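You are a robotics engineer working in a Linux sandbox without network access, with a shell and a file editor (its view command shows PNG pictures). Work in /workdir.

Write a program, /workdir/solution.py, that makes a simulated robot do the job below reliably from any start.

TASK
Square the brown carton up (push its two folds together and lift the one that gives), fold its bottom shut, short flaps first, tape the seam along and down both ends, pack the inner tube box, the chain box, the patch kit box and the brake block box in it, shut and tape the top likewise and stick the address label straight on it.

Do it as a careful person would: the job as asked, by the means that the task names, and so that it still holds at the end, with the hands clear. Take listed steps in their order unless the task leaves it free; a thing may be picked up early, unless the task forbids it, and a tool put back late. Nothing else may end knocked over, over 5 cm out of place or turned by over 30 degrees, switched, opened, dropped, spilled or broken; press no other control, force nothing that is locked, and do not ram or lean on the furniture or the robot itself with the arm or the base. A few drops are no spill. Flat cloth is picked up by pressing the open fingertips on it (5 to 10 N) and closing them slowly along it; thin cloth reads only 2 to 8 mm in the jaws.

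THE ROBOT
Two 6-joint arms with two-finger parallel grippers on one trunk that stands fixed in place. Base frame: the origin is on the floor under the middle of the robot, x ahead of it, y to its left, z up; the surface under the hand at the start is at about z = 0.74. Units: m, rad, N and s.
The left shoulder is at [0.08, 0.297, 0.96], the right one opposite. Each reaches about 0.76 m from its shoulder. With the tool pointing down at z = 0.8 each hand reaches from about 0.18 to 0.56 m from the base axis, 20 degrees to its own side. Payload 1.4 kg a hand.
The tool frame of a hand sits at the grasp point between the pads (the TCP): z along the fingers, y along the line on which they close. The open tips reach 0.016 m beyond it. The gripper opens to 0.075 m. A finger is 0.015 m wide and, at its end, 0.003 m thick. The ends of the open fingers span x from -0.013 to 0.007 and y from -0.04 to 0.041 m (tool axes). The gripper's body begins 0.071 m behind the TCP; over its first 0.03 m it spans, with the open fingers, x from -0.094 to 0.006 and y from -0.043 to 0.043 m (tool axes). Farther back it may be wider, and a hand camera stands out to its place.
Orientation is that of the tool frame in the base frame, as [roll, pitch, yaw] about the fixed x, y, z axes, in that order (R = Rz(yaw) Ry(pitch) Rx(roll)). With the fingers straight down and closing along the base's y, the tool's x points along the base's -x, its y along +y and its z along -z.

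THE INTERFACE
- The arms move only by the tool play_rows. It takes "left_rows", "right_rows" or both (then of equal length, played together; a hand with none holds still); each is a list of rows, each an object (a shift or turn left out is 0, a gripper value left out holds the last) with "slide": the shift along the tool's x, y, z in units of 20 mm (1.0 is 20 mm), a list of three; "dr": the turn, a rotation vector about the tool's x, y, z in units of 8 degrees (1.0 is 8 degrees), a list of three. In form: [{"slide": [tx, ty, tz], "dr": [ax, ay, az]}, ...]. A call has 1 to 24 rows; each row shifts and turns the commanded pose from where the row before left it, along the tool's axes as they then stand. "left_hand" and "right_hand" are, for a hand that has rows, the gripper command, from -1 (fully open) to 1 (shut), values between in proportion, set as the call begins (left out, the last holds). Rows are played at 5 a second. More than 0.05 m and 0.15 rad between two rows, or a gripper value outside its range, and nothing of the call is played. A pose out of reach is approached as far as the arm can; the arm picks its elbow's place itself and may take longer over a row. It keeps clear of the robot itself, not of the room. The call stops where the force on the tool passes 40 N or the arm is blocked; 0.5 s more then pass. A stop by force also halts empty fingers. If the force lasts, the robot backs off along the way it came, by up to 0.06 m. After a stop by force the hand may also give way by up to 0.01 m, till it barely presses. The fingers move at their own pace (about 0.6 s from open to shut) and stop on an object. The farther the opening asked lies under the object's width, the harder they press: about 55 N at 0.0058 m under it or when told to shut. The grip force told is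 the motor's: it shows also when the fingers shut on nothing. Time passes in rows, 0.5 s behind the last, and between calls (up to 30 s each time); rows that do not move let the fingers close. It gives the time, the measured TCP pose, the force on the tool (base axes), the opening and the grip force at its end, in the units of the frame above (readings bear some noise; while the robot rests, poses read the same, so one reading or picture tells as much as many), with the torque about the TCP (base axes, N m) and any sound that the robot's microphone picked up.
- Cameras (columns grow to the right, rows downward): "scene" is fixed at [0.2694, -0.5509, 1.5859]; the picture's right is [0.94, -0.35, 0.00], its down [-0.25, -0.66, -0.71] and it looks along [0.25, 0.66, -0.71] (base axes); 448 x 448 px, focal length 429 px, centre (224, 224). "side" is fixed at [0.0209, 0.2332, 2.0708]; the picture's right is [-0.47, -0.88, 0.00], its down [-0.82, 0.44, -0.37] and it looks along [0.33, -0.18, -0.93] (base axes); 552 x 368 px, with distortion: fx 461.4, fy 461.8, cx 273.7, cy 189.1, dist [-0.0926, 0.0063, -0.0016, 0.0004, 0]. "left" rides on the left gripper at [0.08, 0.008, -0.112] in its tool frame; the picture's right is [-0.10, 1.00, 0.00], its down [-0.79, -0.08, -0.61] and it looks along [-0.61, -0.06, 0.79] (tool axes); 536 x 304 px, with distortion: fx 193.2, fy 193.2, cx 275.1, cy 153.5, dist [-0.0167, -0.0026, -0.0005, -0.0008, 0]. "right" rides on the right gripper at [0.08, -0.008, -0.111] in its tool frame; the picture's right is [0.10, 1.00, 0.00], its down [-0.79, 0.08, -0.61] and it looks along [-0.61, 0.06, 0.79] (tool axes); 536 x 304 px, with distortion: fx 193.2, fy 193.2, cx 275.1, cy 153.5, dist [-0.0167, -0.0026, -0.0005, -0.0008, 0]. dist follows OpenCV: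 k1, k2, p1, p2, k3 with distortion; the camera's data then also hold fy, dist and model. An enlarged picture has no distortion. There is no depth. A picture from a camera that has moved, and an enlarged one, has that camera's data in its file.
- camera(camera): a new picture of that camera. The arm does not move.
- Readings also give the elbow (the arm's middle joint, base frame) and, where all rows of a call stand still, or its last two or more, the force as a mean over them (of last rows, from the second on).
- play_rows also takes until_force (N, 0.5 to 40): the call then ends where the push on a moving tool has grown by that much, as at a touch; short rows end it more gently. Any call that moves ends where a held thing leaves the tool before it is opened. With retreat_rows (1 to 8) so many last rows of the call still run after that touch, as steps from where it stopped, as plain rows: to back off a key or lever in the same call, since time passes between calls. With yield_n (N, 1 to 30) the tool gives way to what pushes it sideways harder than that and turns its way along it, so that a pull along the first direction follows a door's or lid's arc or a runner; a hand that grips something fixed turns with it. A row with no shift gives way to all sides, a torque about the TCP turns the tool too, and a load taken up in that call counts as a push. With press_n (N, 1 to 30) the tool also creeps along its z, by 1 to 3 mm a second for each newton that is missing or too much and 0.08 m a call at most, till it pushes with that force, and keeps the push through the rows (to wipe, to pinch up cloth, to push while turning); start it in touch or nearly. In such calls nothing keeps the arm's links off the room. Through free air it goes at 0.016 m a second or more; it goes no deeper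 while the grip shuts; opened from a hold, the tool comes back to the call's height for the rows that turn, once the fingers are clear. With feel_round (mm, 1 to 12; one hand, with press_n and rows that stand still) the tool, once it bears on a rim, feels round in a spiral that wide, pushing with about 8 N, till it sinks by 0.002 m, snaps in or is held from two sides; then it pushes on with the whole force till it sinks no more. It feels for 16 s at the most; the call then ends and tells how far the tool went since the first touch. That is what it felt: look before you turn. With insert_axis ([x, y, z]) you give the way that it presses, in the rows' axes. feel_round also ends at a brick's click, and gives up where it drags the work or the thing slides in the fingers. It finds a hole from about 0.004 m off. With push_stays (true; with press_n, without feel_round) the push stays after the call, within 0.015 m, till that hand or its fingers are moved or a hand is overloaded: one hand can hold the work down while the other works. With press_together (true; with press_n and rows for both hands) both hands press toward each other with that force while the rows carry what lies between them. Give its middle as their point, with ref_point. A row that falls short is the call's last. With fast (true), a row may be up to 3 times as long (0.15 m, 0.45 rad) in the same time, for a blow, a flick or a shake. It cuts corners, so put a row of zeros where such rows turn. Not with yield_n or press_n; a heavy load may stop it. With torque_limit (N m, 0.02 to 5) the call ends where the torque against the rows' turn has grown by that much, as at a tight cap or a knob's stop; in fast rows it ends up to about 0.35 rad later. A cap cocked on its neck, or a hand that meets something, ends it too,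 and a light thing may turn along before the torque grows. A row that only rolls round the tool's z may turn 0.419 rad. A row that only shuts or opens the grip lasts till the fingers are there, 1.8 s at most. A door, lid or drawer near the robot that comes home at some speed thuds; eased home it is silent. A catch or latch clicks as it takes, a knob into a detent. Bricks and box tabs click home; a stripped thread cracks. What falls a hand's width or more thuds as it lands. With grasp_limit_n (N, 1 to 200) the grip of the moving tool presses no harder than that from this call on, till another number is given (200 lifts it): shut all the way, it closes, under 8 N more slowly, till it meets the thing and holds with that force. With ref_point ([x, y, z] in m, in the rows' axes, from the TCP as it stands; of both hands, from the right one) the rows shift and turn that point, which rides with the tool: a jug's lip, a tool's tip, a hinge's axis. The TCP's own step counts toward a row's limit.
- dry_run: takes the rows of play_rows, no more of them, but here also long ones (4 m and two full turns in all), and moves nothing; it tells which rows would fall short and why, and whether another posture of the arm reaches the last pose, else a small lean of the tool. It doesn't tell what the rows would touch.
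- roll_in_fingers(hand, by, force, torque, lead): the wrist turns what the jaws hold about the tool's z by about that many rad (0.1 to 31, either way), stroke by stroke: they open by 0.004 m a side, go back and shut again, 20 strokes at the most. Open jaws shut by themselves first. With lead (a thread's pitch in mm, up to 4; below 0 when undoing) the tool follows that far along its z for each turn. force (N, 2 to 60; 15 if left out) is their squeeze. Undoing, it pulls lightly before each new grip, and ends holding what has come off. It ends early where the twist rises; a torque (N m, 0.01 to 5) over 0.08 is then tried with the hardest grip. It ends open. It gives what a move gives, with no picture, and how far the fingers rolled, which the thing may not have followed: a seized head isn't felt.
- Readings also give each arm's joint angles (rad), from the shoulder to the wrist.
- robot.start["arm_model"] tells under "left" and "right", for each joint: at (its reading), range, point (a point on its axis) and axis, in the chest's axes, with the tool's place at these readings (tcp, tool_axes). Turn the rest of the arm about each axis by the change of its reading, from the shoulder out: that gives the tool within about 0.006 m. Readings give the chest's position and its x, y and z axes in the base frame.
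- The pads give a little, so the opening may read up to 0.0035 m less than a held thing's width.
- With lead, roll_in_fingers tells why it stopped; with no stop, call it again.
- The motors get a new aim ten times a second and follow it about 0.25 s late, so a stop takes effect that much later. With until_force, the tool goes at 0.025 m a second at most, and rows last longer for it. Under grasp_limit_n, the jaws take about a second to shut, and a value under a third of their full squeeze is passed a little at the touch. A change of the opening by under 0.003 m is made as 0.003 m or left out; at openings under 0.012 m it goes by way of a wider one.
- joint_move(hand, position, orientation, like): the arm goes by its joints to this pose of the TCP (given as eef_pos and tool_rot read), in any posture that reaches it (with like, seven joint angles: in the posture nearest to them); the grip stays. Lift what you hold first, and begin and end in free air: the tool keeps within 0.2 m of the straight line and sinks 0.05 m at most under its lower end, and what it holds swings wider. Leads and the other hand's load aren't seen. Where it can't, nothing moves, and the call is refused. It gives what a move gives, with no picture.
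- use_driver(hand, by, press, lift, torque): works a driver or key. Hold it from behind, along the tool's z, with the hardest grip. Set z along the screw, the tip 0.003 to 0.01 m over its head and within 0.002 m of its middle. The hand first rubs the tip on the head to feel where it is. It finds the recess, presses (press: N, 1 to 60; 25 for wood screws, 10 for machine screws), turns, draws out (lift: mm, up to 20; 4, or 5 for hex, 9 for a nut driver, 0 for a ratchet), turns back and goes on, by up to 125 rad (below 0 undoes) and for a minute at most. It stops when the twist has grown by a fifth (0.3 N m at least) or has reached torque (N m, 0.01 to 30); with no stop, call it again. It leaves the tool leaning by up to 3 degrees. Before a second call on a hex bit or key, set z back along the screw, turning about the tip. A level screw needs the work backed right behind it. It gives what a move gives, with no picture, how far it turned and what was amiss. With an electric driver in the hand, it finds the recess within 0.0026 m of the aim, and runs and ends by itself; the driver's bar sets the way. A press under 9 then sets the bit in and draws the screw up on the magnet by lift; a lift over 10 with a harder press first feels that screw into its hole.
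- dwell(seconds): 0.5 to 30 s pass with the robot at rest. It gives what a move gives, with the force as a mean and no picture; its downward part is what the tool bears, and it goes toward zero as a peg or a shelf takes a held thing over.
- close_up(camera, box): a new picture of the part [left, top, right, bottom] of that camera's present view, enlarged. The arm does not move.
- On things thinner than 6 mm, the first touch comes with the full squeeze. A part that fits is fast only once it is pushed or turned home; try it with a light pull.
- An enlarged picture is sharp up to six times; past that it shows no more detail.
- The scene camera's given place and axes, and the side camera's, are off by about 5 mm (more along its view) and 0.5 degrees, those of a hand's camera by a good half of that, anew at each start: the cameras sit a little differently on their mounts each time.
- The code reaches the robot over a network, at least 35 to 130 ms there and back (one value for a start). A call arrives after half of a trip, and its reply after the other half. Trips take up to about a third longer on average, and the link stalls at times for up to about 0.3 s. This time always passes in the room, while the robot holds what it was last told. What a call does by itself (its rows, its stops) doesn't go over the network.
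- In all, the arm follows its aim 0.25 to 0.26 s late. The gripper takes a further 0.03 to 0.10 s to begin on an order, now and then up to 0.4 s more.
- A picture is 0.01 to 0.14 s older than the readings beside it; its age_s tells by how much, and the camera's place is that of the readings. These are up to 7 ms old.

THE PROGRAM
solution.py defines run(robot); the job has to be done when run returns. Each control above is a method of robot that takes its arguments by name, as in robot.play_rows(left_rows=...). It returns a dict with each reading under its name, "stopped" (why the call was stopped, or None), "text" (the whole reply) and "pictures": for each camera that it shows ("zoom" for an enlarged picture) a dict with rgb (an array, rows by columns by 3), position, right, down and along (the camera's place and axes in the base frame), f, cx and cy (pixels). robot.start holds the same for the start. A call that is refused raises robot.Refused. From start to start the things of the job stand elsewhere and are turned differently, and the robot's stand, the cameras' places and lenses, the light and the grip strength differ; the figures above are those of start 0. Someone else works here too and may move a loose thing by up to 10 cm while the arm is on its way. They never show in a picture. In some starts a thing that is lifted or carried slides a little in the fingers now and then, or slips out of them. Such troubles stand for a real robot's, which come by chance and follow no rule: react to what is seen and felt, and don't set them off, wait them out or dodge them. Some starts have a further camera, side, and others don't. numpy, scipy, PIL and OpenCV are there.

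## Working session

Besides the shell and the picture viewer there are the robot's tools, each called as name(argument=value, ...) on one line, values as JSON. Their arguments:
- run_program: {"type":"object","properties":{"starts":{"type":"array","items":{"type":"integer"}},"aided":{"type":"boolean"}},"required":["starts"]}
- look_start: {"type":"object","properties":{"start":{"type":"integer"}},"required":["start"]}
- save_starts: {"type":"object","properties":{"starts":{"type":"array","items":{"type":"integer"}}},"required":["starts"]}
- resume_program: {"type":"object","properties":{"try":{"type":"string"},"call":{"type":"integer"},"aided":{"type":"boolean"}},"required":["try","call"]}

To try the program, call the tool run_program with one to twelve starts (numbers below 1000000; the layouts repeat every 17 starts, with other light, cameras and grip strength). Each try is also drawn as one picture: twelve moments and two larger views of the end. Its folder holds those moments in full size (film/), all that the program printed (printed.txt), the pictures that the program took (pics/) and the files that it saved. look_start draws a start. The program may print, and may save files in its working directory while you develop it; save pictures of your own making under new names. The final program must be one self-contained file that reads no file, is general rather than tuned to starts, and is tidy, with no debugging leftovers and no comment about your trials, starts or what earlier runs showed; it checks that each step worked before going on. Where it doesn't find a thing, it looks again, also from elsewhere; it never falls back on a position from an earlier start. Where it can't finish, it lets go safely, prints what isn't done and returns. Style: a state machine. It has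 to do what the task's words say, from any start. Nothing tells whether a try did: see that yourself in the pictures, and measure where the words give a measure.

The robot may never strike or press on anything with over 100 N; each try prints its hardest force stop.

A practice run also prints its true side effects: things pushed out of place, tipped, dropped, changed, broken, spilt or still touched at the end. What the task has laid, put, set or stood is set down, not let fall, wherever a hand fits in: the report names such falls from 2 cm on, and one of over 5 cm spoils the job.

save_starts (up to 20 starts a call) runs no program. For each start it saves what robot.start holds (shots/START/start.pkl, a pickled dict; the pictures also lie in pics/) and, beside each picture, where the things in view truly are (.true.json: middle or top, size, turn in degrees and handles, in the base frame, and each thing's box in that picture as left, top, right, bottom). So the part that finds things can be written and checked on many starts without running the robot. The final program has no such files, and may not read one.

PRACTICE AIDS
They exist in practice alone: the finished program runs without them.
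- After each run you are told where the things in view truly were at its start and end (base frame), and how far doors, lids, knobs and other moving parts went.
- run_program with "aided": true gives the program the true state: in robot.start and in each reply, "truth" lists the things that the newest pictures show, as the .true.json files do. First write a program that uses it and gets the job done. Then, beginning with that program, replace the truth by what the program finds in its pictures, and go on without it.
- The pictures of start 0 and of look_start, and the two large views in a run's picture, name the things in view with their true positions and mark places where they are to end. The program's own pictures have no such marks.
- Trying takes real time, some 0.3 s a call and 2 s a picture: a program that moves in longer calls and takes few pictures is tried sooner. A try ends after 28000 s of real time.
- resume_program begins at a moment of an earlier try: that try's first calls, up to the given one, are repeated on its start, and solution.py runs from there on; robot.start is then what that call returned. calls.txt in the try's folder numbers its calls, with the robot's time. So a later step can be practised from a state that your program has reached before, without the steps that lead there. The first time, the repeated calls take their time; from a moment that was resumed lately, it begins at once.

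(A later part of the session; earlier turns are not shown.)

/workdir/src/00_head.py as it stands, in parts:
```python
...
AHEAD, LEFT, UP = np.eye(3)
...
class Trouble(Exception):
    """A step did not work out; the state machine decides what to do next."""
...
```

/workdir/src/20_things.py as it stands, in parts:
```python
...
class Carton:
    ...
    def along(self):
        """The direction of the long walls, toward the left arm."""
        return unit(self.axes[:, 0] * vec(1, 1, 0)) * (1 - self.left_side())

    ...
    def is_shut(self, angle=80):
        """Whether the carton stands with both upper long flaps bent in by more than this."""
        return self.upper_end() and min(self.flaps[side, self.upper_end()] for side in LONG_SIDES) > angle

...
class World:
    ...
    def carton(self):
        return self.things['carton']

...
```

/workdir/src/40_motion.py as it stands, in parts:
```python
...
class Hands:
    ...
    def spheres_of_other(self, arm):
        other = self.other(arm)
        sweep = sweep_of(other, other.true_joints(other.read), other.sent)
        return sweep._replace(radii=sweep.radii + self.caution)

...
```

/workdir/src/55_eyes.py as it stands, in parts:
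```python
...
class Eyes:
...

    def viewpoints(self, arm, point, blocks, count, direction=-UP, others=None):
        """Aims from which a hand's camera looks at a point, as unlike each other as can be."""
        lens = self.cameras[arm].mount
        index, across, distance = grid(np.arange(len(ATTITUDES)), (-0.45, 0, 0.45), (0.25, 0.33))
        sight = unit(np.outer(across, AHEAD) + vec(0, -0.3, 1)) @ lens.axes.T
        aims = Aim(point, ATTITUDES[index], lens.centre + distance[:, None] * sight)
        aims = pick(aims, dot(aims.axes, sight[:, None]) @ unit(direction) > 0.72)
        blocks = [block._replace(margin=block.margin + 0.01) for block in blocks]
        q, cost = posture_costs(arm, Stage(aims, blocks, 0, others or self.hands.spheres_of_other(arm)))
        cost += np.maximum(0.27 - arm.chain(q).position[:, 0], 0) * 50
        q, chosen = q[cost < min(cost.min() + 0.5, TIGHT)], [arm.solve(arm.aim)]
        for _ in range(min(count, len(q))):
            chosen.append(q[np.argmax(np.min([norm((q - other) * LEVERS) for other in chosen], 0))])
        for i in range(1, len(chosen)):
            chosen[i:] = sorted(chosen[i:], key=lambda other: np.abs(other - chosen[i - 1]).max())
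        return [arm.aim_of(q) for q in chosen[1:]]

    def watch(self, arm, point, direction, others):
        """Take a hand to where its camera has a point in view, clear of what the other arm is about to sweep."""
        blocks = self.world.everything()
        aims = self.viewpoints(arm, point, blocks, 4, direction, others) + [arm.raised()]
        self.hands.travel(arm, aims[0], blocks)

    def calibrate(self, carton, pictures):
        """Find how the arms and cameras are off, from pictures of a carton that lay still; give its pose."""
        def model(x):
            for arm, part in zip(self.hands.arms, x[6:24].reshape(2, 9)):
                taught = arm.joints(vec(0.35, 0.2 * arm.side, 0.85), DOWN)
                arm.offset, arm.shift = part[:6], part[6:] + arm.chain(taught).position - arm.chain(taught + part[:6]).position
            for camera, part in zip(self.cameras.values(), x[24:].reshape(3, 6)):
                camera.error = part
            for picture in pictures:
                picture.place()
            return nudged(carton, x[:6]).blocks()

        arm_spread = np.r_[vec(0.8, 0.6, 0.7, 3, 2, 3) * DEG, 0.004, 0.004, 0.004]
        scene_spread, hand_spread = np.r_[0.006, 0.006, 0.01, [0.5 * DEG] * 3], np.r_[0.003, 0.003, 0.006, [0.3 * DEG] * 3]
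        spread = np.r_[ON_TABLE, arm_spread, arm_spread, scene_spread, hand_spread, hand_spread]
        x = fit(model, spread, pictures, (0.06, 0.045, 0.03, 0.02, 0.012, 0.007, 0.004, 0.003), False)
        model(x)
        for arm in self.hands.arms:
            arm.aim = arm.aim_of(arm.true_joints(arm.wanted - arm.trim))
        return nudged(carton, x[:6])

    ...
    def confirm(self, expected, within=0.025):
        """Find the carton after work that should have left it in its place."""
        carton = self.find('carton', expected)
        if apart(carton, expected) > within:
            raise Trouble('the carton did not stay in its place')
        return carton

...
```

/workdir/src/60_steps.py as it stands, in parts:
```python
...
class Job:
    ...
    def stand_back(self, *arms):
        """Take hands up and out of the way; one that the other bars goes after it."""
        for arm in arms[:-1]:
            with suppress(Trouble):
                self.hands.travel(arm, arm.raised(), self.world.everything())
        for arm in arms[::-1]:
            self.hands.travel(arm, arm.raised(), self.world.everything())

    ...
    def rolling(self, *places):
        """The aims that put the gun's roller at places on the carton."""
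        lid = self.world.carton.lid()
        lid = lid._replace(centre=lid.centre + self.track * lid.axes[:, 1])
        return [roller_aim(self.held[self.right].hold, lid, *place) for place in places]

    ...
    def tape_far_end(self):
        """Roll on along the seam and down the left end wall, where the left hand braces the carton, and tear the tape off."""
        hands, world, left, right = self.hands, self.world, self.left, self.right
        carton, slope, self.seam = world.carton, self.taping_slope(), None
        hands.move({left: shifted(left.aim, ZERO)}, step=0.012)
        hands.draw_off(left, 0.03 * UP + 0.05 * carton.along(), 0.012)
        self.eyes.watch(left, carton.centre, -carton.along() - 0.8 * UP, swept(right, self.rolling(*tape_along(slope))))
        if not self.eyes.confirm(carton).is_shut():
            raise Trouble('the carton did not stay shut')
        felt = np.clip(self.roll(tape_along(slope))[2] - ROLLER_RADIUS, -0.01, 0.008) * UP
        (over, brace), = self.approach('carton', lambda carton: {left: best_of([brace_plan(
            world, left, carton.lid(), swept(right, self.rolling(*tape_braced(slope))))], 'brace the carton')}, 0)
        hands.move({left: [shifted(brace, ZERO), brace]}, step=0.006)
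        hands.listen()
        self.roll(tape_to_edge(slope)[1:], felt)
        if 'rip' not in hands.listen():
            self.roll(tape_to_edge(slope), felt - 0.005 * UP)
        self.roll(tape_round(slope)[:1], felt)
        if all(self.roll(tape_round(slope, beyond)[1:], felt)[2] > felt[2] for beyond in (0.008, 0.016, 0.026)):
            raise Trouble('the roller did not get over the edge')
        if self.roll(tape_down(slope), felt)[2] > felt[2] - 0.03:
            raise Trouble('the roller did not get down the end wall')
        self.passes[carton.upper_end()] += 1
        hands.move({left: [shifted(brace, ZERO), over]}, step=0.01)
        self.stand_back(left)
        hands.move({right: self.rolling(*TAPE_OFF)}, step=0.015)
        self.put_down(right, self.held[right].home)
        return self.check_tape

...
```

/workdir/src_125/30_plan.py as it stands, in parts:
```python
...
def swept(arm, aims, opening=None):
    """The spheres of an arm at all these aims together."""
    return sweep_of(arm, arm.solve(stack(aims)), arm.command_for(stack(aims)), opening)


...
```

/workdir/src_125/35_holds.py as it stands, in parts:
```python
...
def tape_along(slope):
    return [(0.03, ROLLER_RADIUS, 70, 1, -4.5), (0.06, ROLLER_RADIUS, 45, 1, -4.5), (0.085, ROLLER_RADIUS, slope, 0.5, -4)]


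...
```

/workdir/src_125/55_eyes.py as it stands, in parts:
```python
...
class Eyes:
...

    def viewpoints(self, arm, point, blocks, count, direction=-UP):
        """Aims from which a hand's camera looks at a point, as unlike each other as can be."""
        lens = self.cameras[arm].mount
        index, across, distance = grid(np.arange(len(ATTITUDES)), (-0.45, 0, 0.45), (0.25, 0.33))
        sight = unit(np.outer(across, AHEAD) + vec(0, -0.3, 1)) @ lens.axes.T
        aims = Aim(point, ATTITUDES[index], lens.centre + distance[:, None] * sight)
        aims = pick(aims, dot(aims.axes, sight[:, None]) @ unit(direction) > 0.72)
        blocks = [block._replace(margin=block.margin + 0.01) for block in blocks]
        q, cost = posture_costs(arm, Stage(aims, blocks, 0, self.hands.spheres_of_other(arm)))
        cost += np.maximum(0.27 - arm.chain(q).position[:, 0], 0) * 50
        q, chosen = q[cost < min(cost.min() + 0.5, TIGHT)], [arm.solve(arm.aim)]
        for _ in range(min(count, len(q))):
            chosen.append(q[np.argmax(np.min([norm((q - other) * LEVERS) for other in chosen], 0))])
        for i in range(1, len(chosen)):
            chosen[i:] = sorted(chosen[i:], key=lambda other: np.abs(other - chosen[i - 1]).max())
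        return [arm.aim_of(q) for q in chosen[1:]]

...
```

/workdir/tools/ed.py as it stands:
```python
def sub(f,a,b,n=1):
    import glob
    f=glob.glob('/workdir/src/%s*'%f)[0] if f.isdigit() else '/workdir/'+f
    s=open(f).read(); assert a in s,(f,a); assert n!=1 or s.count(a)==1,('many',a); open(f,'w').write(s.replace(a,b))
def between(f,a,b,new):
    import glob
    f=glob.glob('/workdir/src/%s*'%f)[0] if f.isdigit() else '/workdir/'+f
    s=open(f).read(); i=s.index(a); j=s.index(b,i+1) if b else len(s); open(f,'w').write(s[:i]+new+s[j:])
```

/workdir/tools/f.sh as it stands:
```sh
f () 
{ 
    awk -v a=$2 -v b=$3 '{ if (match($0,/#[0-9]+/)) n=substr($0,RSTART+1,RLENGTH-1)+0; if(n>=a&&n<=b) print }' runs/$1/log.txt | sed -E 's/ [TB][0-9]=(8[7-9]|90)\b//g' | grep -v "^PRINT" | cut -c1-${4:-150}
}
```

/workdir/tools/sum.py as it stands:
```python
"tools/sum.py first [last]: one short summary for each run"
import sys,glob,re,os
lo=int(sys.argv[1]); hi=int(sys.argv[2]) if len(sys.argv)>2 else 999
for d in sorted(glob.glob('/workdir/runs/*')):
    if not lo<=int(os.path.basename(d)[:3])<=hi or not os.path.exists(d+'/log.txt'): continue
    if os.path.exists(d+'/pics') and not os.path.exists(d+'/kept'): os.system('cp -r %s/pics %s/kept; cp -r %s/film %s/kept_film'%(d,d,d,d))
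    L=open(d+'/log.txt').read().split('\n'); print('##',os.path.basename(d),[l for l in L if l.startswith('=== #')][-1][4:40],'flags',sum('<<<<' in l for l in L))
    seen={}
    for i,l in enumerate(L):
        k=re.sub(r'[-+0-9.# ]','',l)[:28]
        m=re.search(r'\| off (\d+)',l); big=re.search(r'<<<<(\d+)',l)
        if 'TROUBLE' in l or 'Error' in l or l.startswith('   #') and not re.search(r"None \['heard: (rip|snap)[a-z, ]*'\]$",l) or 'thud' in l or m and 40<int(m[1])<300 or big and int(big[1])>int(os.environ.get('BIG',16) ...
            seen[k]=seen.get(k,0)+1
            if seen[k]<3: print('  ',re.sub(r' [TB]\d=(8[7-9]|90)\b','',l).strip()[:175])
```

run_program(starts=[135,137,138], aided=true)

```text
start 135: the program ran to its end; ended at 1854 s after 1031 calls; force stops 0; side effects: spares pads is still touched; picture: runs/127_start135/film.png
truly, at the start (base frame, m): brown carton middle [0.449, -0.021, 0.742], turned -65.0 degrees; inner tube box middle [0.378, 0.254, 0.761], turned 150.0 degrees; brown carton inside top [0.409, -0.04, 0.823], turned -65.0 degrees; chain box middle [0.381, 0.375, 0.755], turned 108.0 degrees; patch kit box middle [0.529, 0.237, 0.752], turned -152.0 degrees; brake block box middle [0.656, 0.364, 0.755], turned 73.0 degrees; address label middle [0.686, 0.215, 0.815], turned -97.0 degrees; brown carton left bottom flap middle [0.357, -0.031, 0.748], turned to 0.0 degrees (shut 90.0, open 0.0); brown carton front bottom flap middle [0.367, -0.06, 0.742], turned to 0.0 degrees (shut 90.0, open 0.0); brown carton left wall middle [0.436, 0.007, 0.748], turned to 2.0 degrees (shut 90.0, open 0.0); brown carton back bottom flap middle [0.435, -0.204, 0.751], turned to 0.0 degrees (shut 90.0,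 open 0.0); brown carton left top flap middle [0.515, 0.044, 0.748], turned to 0.0 degrees (shut 90.0, open 0.0); brown carton back wall middle [0.517, -0.165, 0.751], turned to 178.0 degrees (shut 90.0, open 0.0); brown carton front top flap middle [0.532, 0.019, 0.742], turned to 0.0 degrees (shut 90.0, open 0.0); brown carton back top flap middle [0.6, -0.126, 0.751], turned to 0.0 degrees (shut 90.0, open 0.0); label feeder middle [0.712, 0.212, 0.777], turned -97.0 degrees
truly, at the end (base frame, m): brown carton middle [0.473, -0.089, 0.792], turned -91.0 degrees; inner tube box middle [0.391, -0.141, 0.768], turned 88.0 degrees; brown carton inside top [0.391, -0.087, 0.748], turned -91.0 degrees; chain box middle [0.397, -0.025, 0.762], turned 89.0 degrees; patch kit box middle [0.392, -0.149, 0.801], turned 89.0 degrees; brake block box middle [0.595, 0.391, 0.761], turned 60.0 degrees; address label middle [0.686, 0.215, 0.815], turned -97.0 degrees; label feeder middle [0.712, 0.212, 0.777], turned -97.0 degrees; brown carton right top flap middle [0.39, -0.2, 0.88], turned to -0.0 degrees (shut 90.0, open 0.0); brown carton back top flap middle [0.31, -0.088, 0.884], turned to 1.3 degrees (shut 90.0, open 0.0); brown carton left wall middle [0.393, 0.023, 0.792], turned to 89.2 degrees (shut 90.0, open 0.0); brown carton front top flap middle [0.473, -0.089, 0.884], turned to 0.7 degrees (shut 90.0, open 0.0); brown carton left top flap middle [0.393, 0.023, 0.88], turned to 0.0 degrees (shut 90.0, open 0.0); brown carton right wall middle [0.389, -0.2, 0.792], turned to 89.2 degrees (shut 90.0, open 0.0); brown carton left bottom flap middle [0.393, -0.017, 0.746], turned to 89.9 degrees (shut 90.0, open 0.0); brown carton back wall middle [0.31, -0.088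, 0.792], turned to 90.8 degrees (shut 90.0, open 0.0)
truly, parts that move: brown carton left bottom flap turns from 90 (shut) to 0 (open) degrees: 0 at the start, -3.3 to 115.3 on the way, 89.9 at the end; brown carton front bottom flap turns from 90 (shut) to 0 (open) degrees: 0 at the start, 0 to 90.3 on the way, 90.2 at the end; brown carton left wall turns from 90 (shut) to 0 (open) degrees: 2 at the start, 2 to 135 on the way, 89.2 at the end; brown carton back bottom flap turns from 90 (shut) to 0 (open) degrees: 0 at the start, -1.9 to 90.3 on the way, 90.2 at the end; brown carton left top flap turns from 90 (shut) to 0 (open) degrees: 0 at the start, 0 to 0 on the way, 0 at the end; brown carton back wall turns from 90 (shut) to 0 (open) degrees: 178 at the start, 45 to 178 on the way, 90.8 at the end; brown carton front top flap turns from 90 (shut) to 0 (open) degrees: 0 at the start, 0 to 3.1 on the way, 0.7 at the end; brown carton back top flap turns from 90 (shut) to 0 (open) degrees: 0 at the start, -0.3 to 1.6 on the way, 1.3 at the end
pack: the jaws missed the brake block box
pack: the jaws missed the brake block box
pack: the jaws missed the brake block box
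pack: the jaws missed the brake block box
pack: the jaws missed the brake block box
pack: the brake block box is not to be seen
pack: the jaws missed the brake block box
pack: the jaws missed the brake block box
pack: the jaws missed the brake block box
pack: the jaws missed the brake block box
pack: the jaws missed the brake block box

start 137: the program ran to its end; ended at 2846 s after 1615 calls; force stops 5, the hardest at 43 N; side effects: none; picture: runs/127_start137/film.png
truly, at the start (base frame, m): brown carton middle [0.352, -0.032, 0.742], turned -91.0 degrees; inner tube box middle [0.38, 0.217, 0.761], turned 26.0 degrees; brown carton inside top [0.307, -0.031, 0.823], turned -91.0 degrees; chain box middle [0.356, 0.404, 0.755], turned 135.0 degrees; patch kit box middle [0.491, 0.152, 0.752], turned -108.0 degrees; brake block box middle [0.466, 0.344, 0.755], turned -97.0 degrees; address label middle [0.599, 0.275, 0.815], turned -95.0 degrees; brown carton left bottom flap middle [0.265, 0.0, 0.748], turned to 0.0 degrees (shut 90.0, open 0.0); brown carton front bottom flap middle [0.26, -0.03, 0.742], turned to 0.0 degrees (shut 90.0, open 0.0); brown carton left wall middle [0.352, -0.002, 0.748], turned to 2.0 degrees (shut 90.0, open 0.0); brown carton left top flap middle [0.44, -0.004, 0.748], turned to 0.0 degrees (shut 90.0, open 0.0); brown carton back bottom flap middle [0.257, -0.19, 0.751], turned to 0.0 degrees (shut 90.0, open 0.0); brown carton front top flap middle [0.443, -0.034, 0.742], turned to 0.0 degrees (shut 90.0, open 0.0); brown carton back wall middle [0.348, -0.192, 0.751], turned to 178.0 degrees (shut 90.0, open 0.0); brown carton right bottom flap middle [0.26, -0.22, 0.745], turned to -0.0 degrees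 (shut 90.0, open 0.0); brown carton right wall middle [0.348, -0.222, 0.745], turned to 2.0 degrees (shut 90.0, open 0.0)
truly, at the end (base frame, m): brown carton middle [0.47, -0.097, 0.792], turned -93.0 degrees; inner tube box middle [0.384, -0.147, 0.768], turned -92.0 degrees; chain box middle [0.361, 0.404, 0.755], turned 135.0 degrees; patch kit box middle [0.491, 0.152, 0.752], turned -108.0 degrees; brake block box middle [0.466, 0.344, 0.755], turned -97.0 degrees; address label middle [0.599, 0.275, 0.815], turned -95.0 degrees; label feeder middle [0.625, 0.273, 0.777], turned -95.0 degrees; brown carton right top flap middle [0.383, -0.207, 0.88], turned to -0.2 degrees (shut 90.0, open 0.0); brown carton back top flap middle [0.307, -0.093, 0.884], turned to 0.6 degrees (shut 90.0, open 0.0); brown carton left wall middle [0.393, 0.016, 0.792], turned to 88.7 degrees (shut 90.0, open 0.0); brown carton left top flap middle [0.393, 0.016, 0.88], turned to 0.0 degrees (shut 90.0, open 0.0); brown carton front top flap middle [0.469, -0.097, 0.884], turned to 0.7 degrees (shut 90.0, open 0.0); brown carton right wall middle [0.383, -0.207, 0.792], turned to 88.7 degrees (shut 90.0, open 0.0); brown carton left bottom flap middle [0.392, -0.024, 0.746], turned to 89.9 degrees (shut 90.0, open 0.0); brown carton back wall middle [0.306, -0.093, 0.792], turned to 91.3 degrees (shut 90.0, open 0.0)
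truly, parts that move: brown carton left bottom flap turns from 90 (shut) to 0 (open) degrees: 0 at the start, 0 to 114.2 on the way, 89.9 at the end; brown carton front bottom flap turns from 90 (shut) to 0 (open) degrees: 0 at the start, -0.2 to 90.3 on the way, 90.2 at the end; brown carton left wall turns from 90 (shut) to 0 (open) degrees: 2 at the start, 2 to 135 on the way, 88.7 at the end; brown carton left top flap turns from 90 (shut) to 0 (open) degrees: 0 at the start, 0 to 0 on the way, 0 at the end; brown carton back bottom flap turns from 90 (shut) to 0 (open) degrees: 0 at the start, -0.7 to 90.3 on the way, 90.2 at the end; brown carton front top flap turns from 90 (shut) to 0 (open) degrees: 0 at the start, -0.3 to 2.1 on the way, 0.7 at the end; brown carton back wall turns from 90 (shut) to 0 (open) degrees: 178 at the start, 45 to 178 on the way, 91.3 at the end; brown carton right bottom flap turns from 90 (shut) to 0 (open) degrees: -0 at the start, -0.4 to 113.9 on the way, 89.9 at the end
tape_far_end: a move was cut short: stopped in row 6 (right hand): the force on the tool passed its limit at 43 N (the readings are from after the sto
tape_far_end: a move was cut short: stopped in row 7 (right hand): the force on the tool passed its limit at 41 N (the readings are from after the sto
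tape_far_end: a move was cut short: stopped in row 6 (right hand): the force on the tool passed its limit at 43 N (the readings are from after the sto
take_stock: no posture serves to put the gun down
take_stock: the gun is not to be seen
tape_far_end: a move was cut short: stopped in row 6 (right hand): the force on the tool passed its limit at 42 N (the readings are from after the sto
tape_far_end: no posture serves to put the gun down
check_tape: a move was cut short: right hand out of reach, approached as far as the arm can: row 3 (row 3: the arm would meet the robot's body; short 
tape_far_end: a move was cut short: stopped in row 5 (right hand): the force on the tool passed its limit at 43 N (the readings are from after the sto
check_tape: a move was cut short: right hand out of reach, approached as far as the arm can: row 3 (row 3: the arm would meet the robot's body; short 
pack: a move was cut short: stopped in row 4 (left hand): the held thing left the tool; the commanded pose is now the measured one

start 138: the program ran to its end; ended at 2879 s after 1565 calls; force stops 7, the hardest at 43 N; side effects: none; picture: runs/127_start138/film.png
truly, at the start (base frame, m): brown carton middle [0.331, 0.069, 0.742], turned -80.0 degrees; inner tube box middle [0.252, 0.461, 0.761], turned 144.0 degrees; brown carton inside top [0.287, 0.061, 0.823], turned -80.0 degrees; chain box middle [0.337, 0.337, 0.755], turned 15.0 degrees; patch kit box middle [0.362, 0.244, 0.752], turned -83.0 degrees; brake block box middle [0.231, 0.276, 0.755], turned -29.0 degrees; address label middle [0.513, 0.328, 0.815], turned -89.0 degrees; brown carton front bottom flap middle [0.241, 0.052, 0.742], turned to 0.0 degrees (shut 90.0, open 0.0); brown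 carton left bottom flap middle [0.239, 0.082, 0.748], turned to 0.0 degrees (shut 90.0, open 0.0); brown carton left wall middle [0.325, 0.098, 0.748], turned to 2.0 degrees (shut 90.0, open 0.0); brown carton back bottom flap middle [0.269, -0.105, 0.751], turned to 0.0 degrees (shut 90.0, open 0.0); brown carton back wall middle [0.359, -0.089, 0.751], turned to 178.0 degrees (shut 90.0, open 0.0); brown carton left top flap middle [0.411, 0.114, 0.748], turned to 0.0 degrees (shut 90.0, open 0.0); brown carton front top flap middle [0.42, 0.085, 0.742], turned to 0.0 degrees (shut 90.0, open 0.0); brown carton back top flap middle [0.449, -0.072, 0.751], turned to 0.0 degrees (shut 90.0, open 0.0); label feeder middle [0.539, 0.328, 0.777], turned -89.0 degrees
truly, at the end (base frame, m): brown carton middle [0.329, -0.1, 0.871], turned -92.0 degrees; inner tube box middle [0.252, 0.461, 0.761], turned 144.0 degrees; brown carton inside top [0.411, -0.102, 0.916], turned -92.0 degrees; chain box middle [0.337, 0.337, 0.755], turned 15.0 degrees; patch kit box middle [0.362, 0.244, 0.752], turned -83.0 degrees; brake block box middle [0.231, 0.276, 0.755], turned -29.0 degrees; address label middle [0.513, 0.328, 0.815], turned -89.0 degrees; brown carton right bottom flap middle [0.41, -0.175, 0.918], turned to 90.0 degrees (shut 90.0, open 0.0); brown carton front bottom flap middle [0.37, -0.101, 0.922], turned to 90.3 degrees (shut 90.0, open 0.0); brown carton right wall middle [0.408, -0.216, 0.871], turned to 88.4 degrees (shut 90.0, open 0.0); brown carton back bottom flap middle [0.452, -0.108, 0.922], turned to 90.3 degrees (shut 90.0, open 0.0); brown carton left bottom flap middle [0.412, -0.033, 0.918], turned to 90.0 degrees (shut 90.0, open 0.0);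 brown carton back wall middle [0.493, -0.109, 0.871], turned to 91.6 degrees (shut 90.0, open 0.0); brown carton right top flap middle [0.408, -0.215, 0.784], turned to 0.9 degrees (shut 90.0, open 0.0)
truly, parts that move: brown carton front bottom flap turns from 90 (shut) to 0 (open) degrees: 0 at the start, -2.4 to 90.3 on the way, 90.3 at the end; brown carton left bottom flap turns from 90 (shut) to 0 (open) degrees: 0 at the start, -8.3 to 114.9 on the way, 90 at the end; brown carton left wall turns from 90 (shut) to 0 (open) degrees: 2 at the start, 2 to 135 on the way, 88.4 at the end; brown carton back bottom flap turns from 90 (shut) to 0 (open) degrees: 0 at the start, -13.6 to 90.3 on the way, 90.3 at the end; brown carton back wall turns from 90 (shut) to 0 (open) degrees: 178 at the start, 45 to 178 on the way, 91.6 at the end; brown carton left top flap turns from 90 (shut) to 0 (open) degrees: 0 at the start, 0 to 0 on the way, 0 at the end; brown carton front top flap turns from 90 (shut) to 0 (open) degrees: 0 at the start, -0.4 to 1.7 on the way, 0.7 at the end; brown carton back top flap turns from 90 (shut) to 0 (open) degrees: 0 at the start, -1.6 to 4.9 on the way, 0.3 at the end
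tape_far_end: a move was cut short: stopped in row 7 (right hand): the force on the tool passed its limit at 43 N (the readings are from after the sto
tape_far_end: a move was cut short: stopped in row 7 (right hand): the force on the tool passed its limit at 42 N (the readings are from after the sto
tape_far_end: a move was cut short: stopped in row 7 (right hand): the force on the tool passed its limit at 42 N (the readings are from after the sto
tape_far_end: a move was cut short: stopped in row 8 (right hand): the force on the tool passed its limit at 43 N (the readings are from after the sto
tape_far_end: a move was cut short: stopped in row 7 (right hand): the force on the tool passed its limit at 42 N (the readings are from after the sto
tape_far_end: a move was cut short: stopped in row 9 (right hand): the force on the tool passed its limit at 42 N (the readings are from after the sto
tape: a move was cut short: stopped in row 5 (right hand): the held thing left the tool; the commanded pose is now the measured one
tape_far_end: a move was cut short: stopped in row 7 (right hand): the force on the tool passed its limit at 42 N (the readings are from after the sto
tape: a move was cut short: stopped in row 16 (right hand): the held thing left the tool; the commanded pose is now the measured one
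retrieve_gun: the right arm has no free way
lay_gun_ready: no posture serves to lay the gun ready
```

```bash
cd /workdir; python3 tools/sum.py 127 > /tmp/s.txt; source tools/f.sh; grep -n "TROUBLE" runs/127_start138/log.txt | head -3 | cut -c1-400; awk '/=== #.* tape t=/{c++} c==1' runs/127_start138/log.txt | head -24 | cut -c1-260; echo; awk '/=== #.* tape t=/{c++} c==1' runs/125_start138/log.txt | head -24 | cut -c1-200
```

```text
60:TROUBLE a move was cut short: stopped in row 7 (right hand): the force on the tool passed its limit at 43 N (the readings are from after the stop); the commanded pose is now the measured one #363 ['tape_far_end:2662', '_roll:3104', 'roll:2611', 'move:1369']
106:TROUBLE a move was cut short: stopped in row 7 (right hand): the force on the tool passed its limit at 42 N (the readings are from after the stop); the commanded pose is now the measured one #510 ['tape_far_end:2662', '_roll:3104', 'roll:2611', 'move:1369']
152:TROUBLE a move was cut short: stopped in row 7 (right hand): the force on the tool passed its limit at 42 N (the readings are from after the stop); the commanded pose is now the measured one #660 ['tape_far_end:2662', '_roll:3104', 'roll:2611', 'move:1369']
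=== #318 tape t=524 cpu=91 
#328 take_gun gun [ 0.383 -0.452  0.769] 32 | off 2 slr 2.19/0.08 0s -1 -0 +0 yaw+1.9 
#342 tape carton 0.407 -0.106 0.871 u88 z-1.00 th88 B0=90 B1=90 B2=90 B3=90 | off 1 sl 2.96/0.08 1s -2 -0 -1 yaw-0.8 th+0  
#343 held gun slid [-0. -3.  1.] [-0.2  1.7 -1.3] +1 -4 +0 yaw-8.4 tilt-1.3 | +1 +1 -1 yaw+1.0 tilt+0.3 |
   #348 None ['heard: rip']
   roll #348 [-0.126 -0.02  79.     4.     0.   ] [-124.   -2.  -16.]
   roll #349 [-0.126 -0.003 79.     2.5    0.   ] [-120.   -5.    6.]
   roll #350 [-0.121  0.003 79.     2.5    0.   ] [-117.   -6.   10.]
   roll #351 [-0.116  0.009 79.     2.5    0.   ] [-98.  -4.  14.]
   #352 None ['heard: rip, rip']
   roll #352 [-0.015  0.012 92.     1.    -4.5  ] [-10.   0.  12.]
=== #352 tape_far_end t=578 cpu=98 
#358 confirm carton 0.407 -0.106 0.871 u88 z-1.00 th88 B0=90 B1=90 B2=90 B3=90 | off 4 sl 2.92/0.07 1s -0 +0 -1 yaw+0.0 th+1  
   #359 None ['heard: rip, rip, rip']
   #360 None ['the left forearm leant on something, up to 22 N', 'heard: rip']
   #361 stopped in row 7 (right hand): the force on the tool passed its limit at 43 N (the readings are from after the stop); the commanded pose is now the measured one ['the left forearm leant on something, up to 34 N', 'heard: rip']
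   #362 None ['the left forearm leant on something, up to 11 N']
   #363 None ['the left forearm leant on something, up to 7 N']
PRINT tape_far_end: a move was cut short: stopped in row 7 (right hand): the force on the tool passed its limit at 43 N (the readings are from after the stop); the commanded pose is now the measured one
TROUBLE a move was cut short: stopped in row 7 (right hand): the force on the tool passed its limit at 43 N (the readings are from after the stop); the commanded pose is now the measured one #363 ['tape_far_end:2662', '_roll:3104', 'roll:2611', 'move:1369']
l [0.517 0.102 0.891] err [0 0 0] dq [-0.3 -0.  -0.1  0.  -0.  -0. ] F [ 0.3 -2.3 -1.6] w 0.0450
r [0.414 0.125 1.07 ] err [0 0 0] dq [ 0.1  0.3 -0.3  0.8  0.   0.5] F [-0.2  0.9 -3.4] w 0.0219
=== #363 take_stock t=600 cpu=99 
   #364 None ['the left forearm leant on something, up to 4 N']

=== #276 tape t=477 cpu=84 
#284 take_gun gun [ 0.383 -0.453  0.769] 31 | off 1 slr 2.13/0.05 0s -1 +0 +0 yaw+2.2 
#295 tape carton 0.394 -0.103 0.871 u89 z-1.00 th88 B0=90 T1=2 B1=90 T2=-2 B2=90 B3=90 | off 1 sl 2.96/0.09 1s -3 +1 -1 yaw+0.2 th+0  
#296 held gun slid [ 2. -1.  0.] [-0.2  1.1 -2.5] +2 -4 +0 yaw-7.9 tilt-1.5 | +3 +0 +0 yaw+0.6 tilt-0.4 |
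   #301 None ['heard: rip']
   roll #301 [-0.126 -0.02  79.     4.     0.   ] [-127.   -1.  -16.]
   roll #302 [-0.126 -0.003 79.     2.5    0.   ] [-127.   -2.    1.]
   #303 None ['heard: rip']
   roll #303 [-0.121  0.003 79.     2.5    0.   ] [-120.   -5.   10.]
   roll #304 [-0.116  0.009 79.     2.5    0.   ] [-98.  -4.  15.]
   #305 None ['heard: rip, rip']
   roll #305 [-0.015  0.012 92.     1.    -4.5  ] [-10.  -0.  10.]
=== #305 tape_far_end t=526 cpu=91 
#309 confirm carton 0.394 -0.103 0.871 u89 z-1.00 th88 B0=90 T1=2 B1=90 B2=90 B3=90 | off 7 sl 1.27/0.04 1s +3 +3 -1 yaw+0.9 th+0 T3-3 
   #310 None ['heard: rip, rip, rip']
   #311 None ['heard: rip']
   #312 None ['heard: rip']
   roll #312 [ 0.085  0.012  0.     0.5   -4.   ] [85.  1. 13.]
#319 tape_far_end carton 0.392 -0.103 0.871 u89 z-1.00 th88 B0=90 T1=2 B1=90 B2=90 B3=90 | off 7 sl 3.63/0.01 0s -0 +1 -1 yaw-0.5 th+0  
   #321 None ['heard: rip']
   roll #321 [ 0.108  0.012  0.     0.5   -4.   ] [108.   0.  13.]
   roll #322 [ 0.122  0.008  0.     0.    -1.   ] [123.   0.   6.]
   roll #323 [ 0.134 -0.015  0.     0.     0.   ] [132.   4. -14.]
   #324 None ['heard: rip']
```

```bash
cd /workdir/tools; python3 - <<'EOF'
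from ed import *
sub('55','''    def viewpoints(self, arm, point, blocks, count, direction=-UP, others=None):''','''    def viewpoints(self, arm, point, blocks, count, direction=-UP):''')
sub('55','others or self.hands.spheres_of_other(arm)','self.hands.spheres_of_other(arm)')
between('55','    def watch(self','    def calibrate','')
sub('60','''        self.eyes.watch(left, carton.centre, -carton.along() - 0.8 * UP, swept(right, self.rolling(*tape_along(slope))))
        if not self.eyes.confirm(carton).is_shut():
            raise Trouble('the carton did not stay shut')
''','''        if not self.eyes.confirm(carton).is_shut():
            raise Trouble('the carton did not stay shut')
        self.stand_back(left)
''')
EOF
cd ..; source tools/f.sh; grep -n "brake" runs/127_start135/log.txt | cut -c1-200 | head -24; grep -c REFUSED runs/127*/log.txt; grep REFUSED runs/127*/log.txt | cut -c1-330 | head -4; tail -12 runs/127_start137/log.txt | cut -c1-220;  grep -B3 -A3 "TROUBLE.*robot's body" runs/127_start137/log.txt | head -8 | cut -c1-420
```

```text
3:#68 take_in brake block box [0.648 0.359 0.755] -109 | off 630 slrl 2.63/0.08 2s -8 -5 +0 yaw-2.4 <<<<13
4:#68 take_in brake block box [0.648 0.359 0.755] -109 | off 0 slrl 3.80/0.23 2s -8 -5 +0 yaw-2.4 <<<<13
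108:#585 fetch_box brake block box [0.648 0.36  0.755] -105 | off 8 slr 3.00/0.37 0s -8 -4 +0 yaw+1.6 <<<<12
109:#590 fetch_box brake block box [0.621 0.367 0.755] -107 | off 117 slr 2.55/0.64 0s -6 -3 -6 yaw-7.9 <<<<21
112:#602 take_box brake block box [0.627 0.368 0.755] -109 | off 11 slr 1.41/0.40 0s +0 -2 -6 yaw-10.4 <<<<22
113:PRINT pack: the jaws missed the brake block box
114:TROUBLE the jaws missed the brake block box #605 ['pack:2752', 'take_box:2721']
121:#632 take_stock brake block box [0.623 0.36  0.755] -110 | off 11 lslr 3.48/0.91 1s -6 -8 -6 yaw-1.3 <<<<14
123:#641 take_box brake block box [0.624 0.366 0.755] -112 | off 10 slr 1.31/0.42 0s -5 -2 -6 yaw-3.4 <<<<13
124:PRINT pack: the jaws missed the brake block box
125:TROUBLE the jaws missed the brake block box #643 ['pack:2752', 'take_box:2721']
132:#670 take_stock brake block box [0.619 0.363 0.755] -114 | off 9 lslr 3.28/0.70 1s -9 -5 -6 yaw-2.0 <<<<15
134:#679 take_box brake block box [0.626 0.369 0.755] -117 | off 15 slr 1.08/0.32 0s -2 +1 -6 yaw-5.3 <<<<14
135:#686 take_box brake block box [0.623 0.369 0.755] -116 | off 5 slr 1.23/0.38 0s -5 +1 -6 yaw-3.5 <<<<13
136:PRINT pack: the jaws missed the brake block box
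137:TROUBLE the jaws missed the brake block box #691 ['pack:2752', 'take_box:2721']
144:#718 take_stock brake block box [0.615 0.365 0.755] -114 | off 11 lslr 3.66/0.72 1s -11 -5 -6 yaw+1.1 <<<<15
146:#727 take_box brake block box [0.62  0.369 0.755] -116 | off 9 slr 1.13/0.34 0s -6 -1 -6 yaw-0.6 <<<<9
147:PRINT pack: the jaws missed the brake block box
148:TROUBLE the jaws missed the brake block box #729 ['pack:2752', 'take_box:2721']
155:#756 take_stock brake block box [0.615 0.367 0.755] -116 | off 7 lslr 3.55/0.77 1s -6 -5 -6 yaw-1.1 <<<<12
157:#765 take_box brake block box [0.615 0.369 0.755] -119 | off 7 slr 1.24/0.33 0s -6 -3 -6 yaw-3.8 <<<<14
158:PRINT pack: the jaws missed the brake block box
159:TROUBLE the jaws missed the brake block box #769 ['pack:2752', 'take_box:2721']
runs/127_start135/log.txt:0
runs/127_start137/log.txt:0
runs/127_start138/log.txt:1
runs/127_start138/log.txt:   #809 REFUSED it found no way there; nothing moved ['take_stock', 'let_go', 'move', 'hold_still', 'command'] {'hand': 'left', 'position': [0.5193, 0.1005, 0.8949999999999999], 'orientation': [-2.5969999999999995, 0.923, 2.391], 'like': [0.168, 0.686, 0.0, 1.461, 0.489, 0.63, -0.599]}
#1580 held inner tube box slid [ 2.  1. -5.] [0.2 0.2 0.2] +4 +5 +1 yaw-0.1 tilt-0.7 | +3 -1 -1 yaw+0.1 tilt-0.5 |
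   felt 16.3
#1598 pack carton 0.385 -0.093 0.792 u87 z1.00 th89 B0=90 B1=90 B2=90 B3=90 | off 4 sl 3.07/0.08 1s -1 -1 +0 yaw+0.6 th-0  
#1600 pack inner tube box [ 0.383 -0.147  0.768] -92 | off 5 sl 1.19/0.00 0s +1 -3 +0 yaw+0.3 
=== #1602 pack t=2824 cpu=277 
#1609 take_box chain box [0.35  0.41  0.755] 136 | off 7 sl 1.99/0.17 0s -4 +3 +0 yaw+1.0 
   #1613 stopped in row 4 (left hand): the held thing left the tool; the commanded pose is now the measured one []
PRINT pack: a move was cut short: stopped in row 4 (left hand): the held thing left the tool; the commanded pose is now the measured one
TROUBLE a move was cut short: stopped in row 4 (left hand): the held thing left the tool; the commanded pose is now the measured one #1615 ['pack:2752', 'take_box:2723', 'move:1369']
l [0.351 0.41  0.823] err [0 0 0] dq [-0.  -0.1  0.1 -0.1  0.1 -0. ] F [ 0.1 -0.  -2.4] w 0.0129
r [ 0.288 -0.307  1.189] err [0 0 0] dq [-0.1  0.  -0.  -0.  -0.1  0. ] F [ 0.1 -0.1 -0.1] w 0.0000
=== end #1615
   gains #1134 right 55555555..........---5544....
   #1136 None ["right hand out of reach, approached as far as the arm can: row 3 (row 3: the arm would meet the robot's body; short by 0.005 m and 0.07 rad)"]
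PRINT check_tape: a move was cut short: right hand out of reach, approached as far as the arm can: row 3 (row 3: the arm would meet the robot's body; short by 0.005 m and 0.07 rad)
TROUBLE a move was cut short: right hand out of reach, approached as far as the arm can: row 3 (row 3: the arm would meet the robot's body; short by 0.005 m and 0.07 rad) #1138 ['check_tape:2687', 'tape_shows:2046', 'travel:1440', 'move:1369']
l [0.269 0.304 1.19 ] err [0 0 0] dq [ 0.   0.1 -0.1  0.1  0.   0. ] F [-0.2  0.1  0.2] w 0.0000
r [ 0.281 -0.31   0.915] err [0 0 0] dq [ 0.   0.  -0.   0.  -0.   0.1] F [-0.1  0.1  0.1] w 0.0456
=== #1138 take_stock t=1997 cpu=215 
--
```

```bash
cd /workdir; sed -n 141,250p src/20_things.py; grep -n "^def fetch_plan" -A22 src/35_holds.py; grep -n "^def drag_plan" -A16 src/35_holds.py; sed -n 1136,1137p runs/127_start137/calls.txt | cut -c1-300; grep -h "robot's body" runs/1[12]*/log.txt | grep TROUBLE | cut -c100-330
```

```text
def between(a, b, part):
    """The pose that lies this part of the way from one pose to another."""
    return Block(a.centre + (b.centre - a.centre) * part, a.axes @ rotation(rotation_vector(a.axes.T @ b.axes) * part), ZERO)


def apart(a, b):
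    """About how far the edges of a thing lie apart in two of its poses."""
    return norm(a.centre - b.centre) + 0.1 * angle_between(a.axes, b.axes)


# The tape gun's frame: x from the handle toward the roller, z along the roller.
GUN_HALF = vec(0.1535, 0.0625, 0.029)
GUN_WEIGHT = 2.2
ROLL, ROLL_RADIUS = vec(0.037, 0.01, 0), 0.053
ROLLER, ROLLER_RADIUS = vec(0.1415, -0.0495, 0), 0.012
HANDLE, HANDLE_HALF = vec(-0.088, -0.017, 0), vec(0.064, 0.011, 0.014)
GUN_SPHERES = np.array([[*(ROLL + 0.028 * heading(angle)), 0.027] for angle in range(0, 360, 60)]
                       + [[-0.135, -0.017, 0, 0.02], [-0.1, -0.017, 0, 0.02], [0.11, -0.03, 0, 0.024]]
                       + [[*(ROLLER + side * UP), ROLLER_RADIUS] for side in (-0.02, 0.02)])

# The boxes, as they are to lie in the frame of the carton's floor: two stacks of two.
SLOTS = {'inner tube box': Block(vec(-0.053, 0, 0.021), np.eye(3), vec(0.055, 0.026, 0.021)),
         'chain box': Block(vec(0.062, 0, 0.015), np.eye(3), vec(0.044, 0.027, 0.015)),
         'patch kit box': Block(vec(-0.06, 0, 0.054), np.eye(3), vec(0.034, 0.02, 0.012)),
         'brake block box': Block(vec(0.059, 0, 0.045), np.eye(3), vec(0.03, 0.021, 0.015))}
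BOX_WEIGHTS = dict(zip(SLOTS, (1.3, 2.5, 0.3, 0.5)))

# The label's frame: x along its long side, from the end that stands out of the feeder.
LABEL_HALF, LABEL_HEIGHT = vec(0.057, 0.038, 0.0002), TABLE + 0.075
LABEL_SPHERES = np.array([[x, y, z, 0.022] for x, z in ((-0.02, 0), (0.015, -0.04)) for y in (-0.02, 0.02)])
FEEDER_HALF, SIGN_HALF = vec(0.059, 0.06, 0.036), vec(0.002, 0.21, 0.16)

LEVEL = np.eye(3)
ORIGIN = Block(ZERO, LEVEL, ZERO)
TABLE_SIZE = vec(0.65, 1.2)
TABLE_TOP = Block(vec(0.7, 0, TABLE - 0.1), LEVEL, vec(0.7, 1, 0.1), 0.003)
TRUNK = [Block(vec(0.02, 0, 0.825), LEVEL, vec(0.137, 0.45, 0.027), 0.015),
         Block(vec(0.02, 0, 0.875), LEVEL, vec(0.1, 0.37, 0.03), 0.015),
         Block(vec(-0.05, 0, 1.2), LEVEL, vec(0.027, 0.027, 0.5), 0.02)]
# Where things may stand before anything has been looked at: on the table, at its back and at its ends.
UNSEEN = TRUNK + [TABLE_TOP._replace(margin=0.1), Block(vec(0.8, 0, TABLE), LEVEL, vec(0.22, 1, 0.23)),
                  Block(vec(0.7, 0.49, 1), LEVEL, vec(0.5, 0.1, 1)), Block(vec(0.7, -0.65, 1), LEVEL, vec(0.5, 0.1, 1))]


def gun_blocks(gun):
    parts = [Block(ROLL, turn(UP, angle), vec(0.05, 0.029, 0.029), 0.003) for angle in (0, 60, 120)]
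    parts += [Block(vec(0.11, -0.028, 0), turn(UP, -30), vec(0.052, 0.018, 0.029), 0.003),
              Block(HANDLE, LEVEL, HANDLE_HALF, 0.002)]
    return [moved(part, ORIGIN, gun) for part in parts]


def load_of(name, thing):
    """Spheres that fill a carried thing, its weight, and its point of balance."""
    if name == 'gun':
        return GUN_SPHERES, GUN_WEIGHT, ROLL
    if name == 'label':
        return LABEL_SPHERES, 0, ZERO
    return np.c_[corners_of(ORIGIN._replace(half=thing.half - 0.008)), np.full(8, 0.012)], BOX_WEIGHTS[name], ZERO


def blocks_of(name, thing):
    if name == 'carton':
        return thing.blocks()
    return gun_blocks(thing) if name == 'gun' else [thing._replace(margin=0.01 if name == 'sign' else 0.004)]


class World:
    """Where the things on the table were last seen, by name; what is held, packed or stuck on is left out."""

    def __init__(self):
        self.things = {}
        self.walls = []
        self.table_edge = None

    @property
    def carton(self):
        return self.things['carton']

    def changed(self, name, thing):
        """The world as it would be with one thing at another pose."""
        world = copy(self)
        world.things = {**self.things, name: thing}
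        return world

    def screens(self, *names):
        """What may hide these things from a camera."""
        return TRUNK + [block for name, thing in self.things.items() if name not in names for block in blocks_of(name, thing)]

    def all_but(self, *names):
        """The obstacles on and round the table, without these things."""
        return self.walls + self.screens(*names)

    def clutter(self):
        return self.all_but('carton')

    def around(self):
        return [TABLE_TOP] + self.clutter()

    def everything(self):
        return [TABLE_TOP] + self.all_but()

    def has_room_for(self, carton, gap=0.012):
        """Whether the carton would stand firmly on the table and clear of everything else."""
        lattice = np.stack(grid((0,), np.linspace(-1, 1, 9), np.linspace(-1, 1, 4)), -1)
        points = np.vstack([block.centre + (lattice * block.half) @ block.axes.T for block in carton.blocks()])
        return carton.centre[0] > self.table_edge + 0.075 and clearance(points, 0, self.clutter()) > gap


462:def fetch_plan(world, arms, arm, name):
463-    """An arm's way to draw a box over the table with the fingertips, toward where the jaws can take it; and that place."""
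464-    box, blocks, options = world.things[name], world.all_but(name), []
465-    for distance, direction in zip(*grid((0.04, 0.07, 0.1, 0.14), range(0, 360, 20))):
466-        way = distance * heading(direction)
467-        goal = box._replace(centre=box.centre + way)
468-        gap = clearance(np.vstack([corners_of(box) + way * part for part in (0.4, 0.7, 1)]), 0, blocks)
469-        if goal.centre[0] > world.table_edge + 0.07:
470-            cost = hold_costs(arm, goal, blocks + [TABLE_TOP]).min() / 2 + 30 * norm(goal.centre - arm.base)
471-            options.append((goal, cost + 1000 * max(0.01 - gap, 0)))
472-
473-    def rate(goal):
474-        way, cost = drag_plan(arm, box.centre + box.half[2] * UP, box, goal, blocks, 3.5)
475-        return (way, goal), cost
476-
477-    (way, goal), cost = search(options, rate, 1)
478-    return (arm, way, goal), cost + (cost < UNFIT and min(pack_plan(world.changed(name, goal), arms, name)[1], TIGHT))
479-
480-
481-def free_place(world, arm, name, hold, home):
482-    """A free place on the table for a held thing, as near to where it came from as can be."""
483-    places = [home._replace(centre=home.centre + vec(x, y, 0)) for x, y in zip(*grid(*[np.arange(-0.12, 0.13, 0.04)] * 2))]
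484-    return best_of([(place, 50 * apart(place, home) + UNFIT * (place.centre[0] < min(home.centre[0], world.table_edge + 0.07))
117:def drag_plan(arm, point, start, goal, blocks, press, rise=0.0):
118-    """Shut fingertips that come down on a point of a thing, draw it to a goal and lift off."""
119-    way, down = carried(Aim(point, LEVEL), start, goal).point - point, -press * UP
120-    drag = down + 0.45 * press * way / max(norm(way), 0.005)
121-    moments = [(start, rise + 0.03, ZERO), (start, 0, ZERO), (start, 0, down)]
122-    moments += [(between(start, goal, part), 0, drag) for part in np.linspace(0, 1, 6)]
123-    moments += [(goal, 0, down / 2), (goal, 0, ZERO), (goal, rise + 0.05, ZERO)]
124-    return choose(arm, [Stage(shifted(carried(touch_aims(point, -UP, STEEP), start, pose), above * UP, force),
125-                              blocks, 2 * (1 + STEEP[:, 2, 2])) for pose, above, force in moments], 0, rigid=True)
126-
127-
128-def tipping(carton, goal, tip):
129-    """The poses of a carton that is lifted a little, tipped about its long axis and set down at a goal."""
130-    poses = [carton.toward(goal, part) for part in np.linspace(0, 1, 10)]
131-    poses = [pose.tipped(tip * i / 9).resting(0.012) for i, pose in enumerate(poses)]
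132-    return [carton] + poses + [poses[-1].resting(-0.002)]
133-
1136 1995.7 s play_rows
1137 1996.5 s joint_move
 3: the arm would meet the robot's body; short by 0.005 m and 0.07 rad) #1138 ['check_tape:2687', 'tape_shows:2046', 'travel:1440', 'move:1369']
 3: the arm would meet the robot's body; short by 0.005 m and 0.07 rad) #1355 ['check_tape:2687', 'tape_shows:2046', 'travel:1440', 'move:1369']
```

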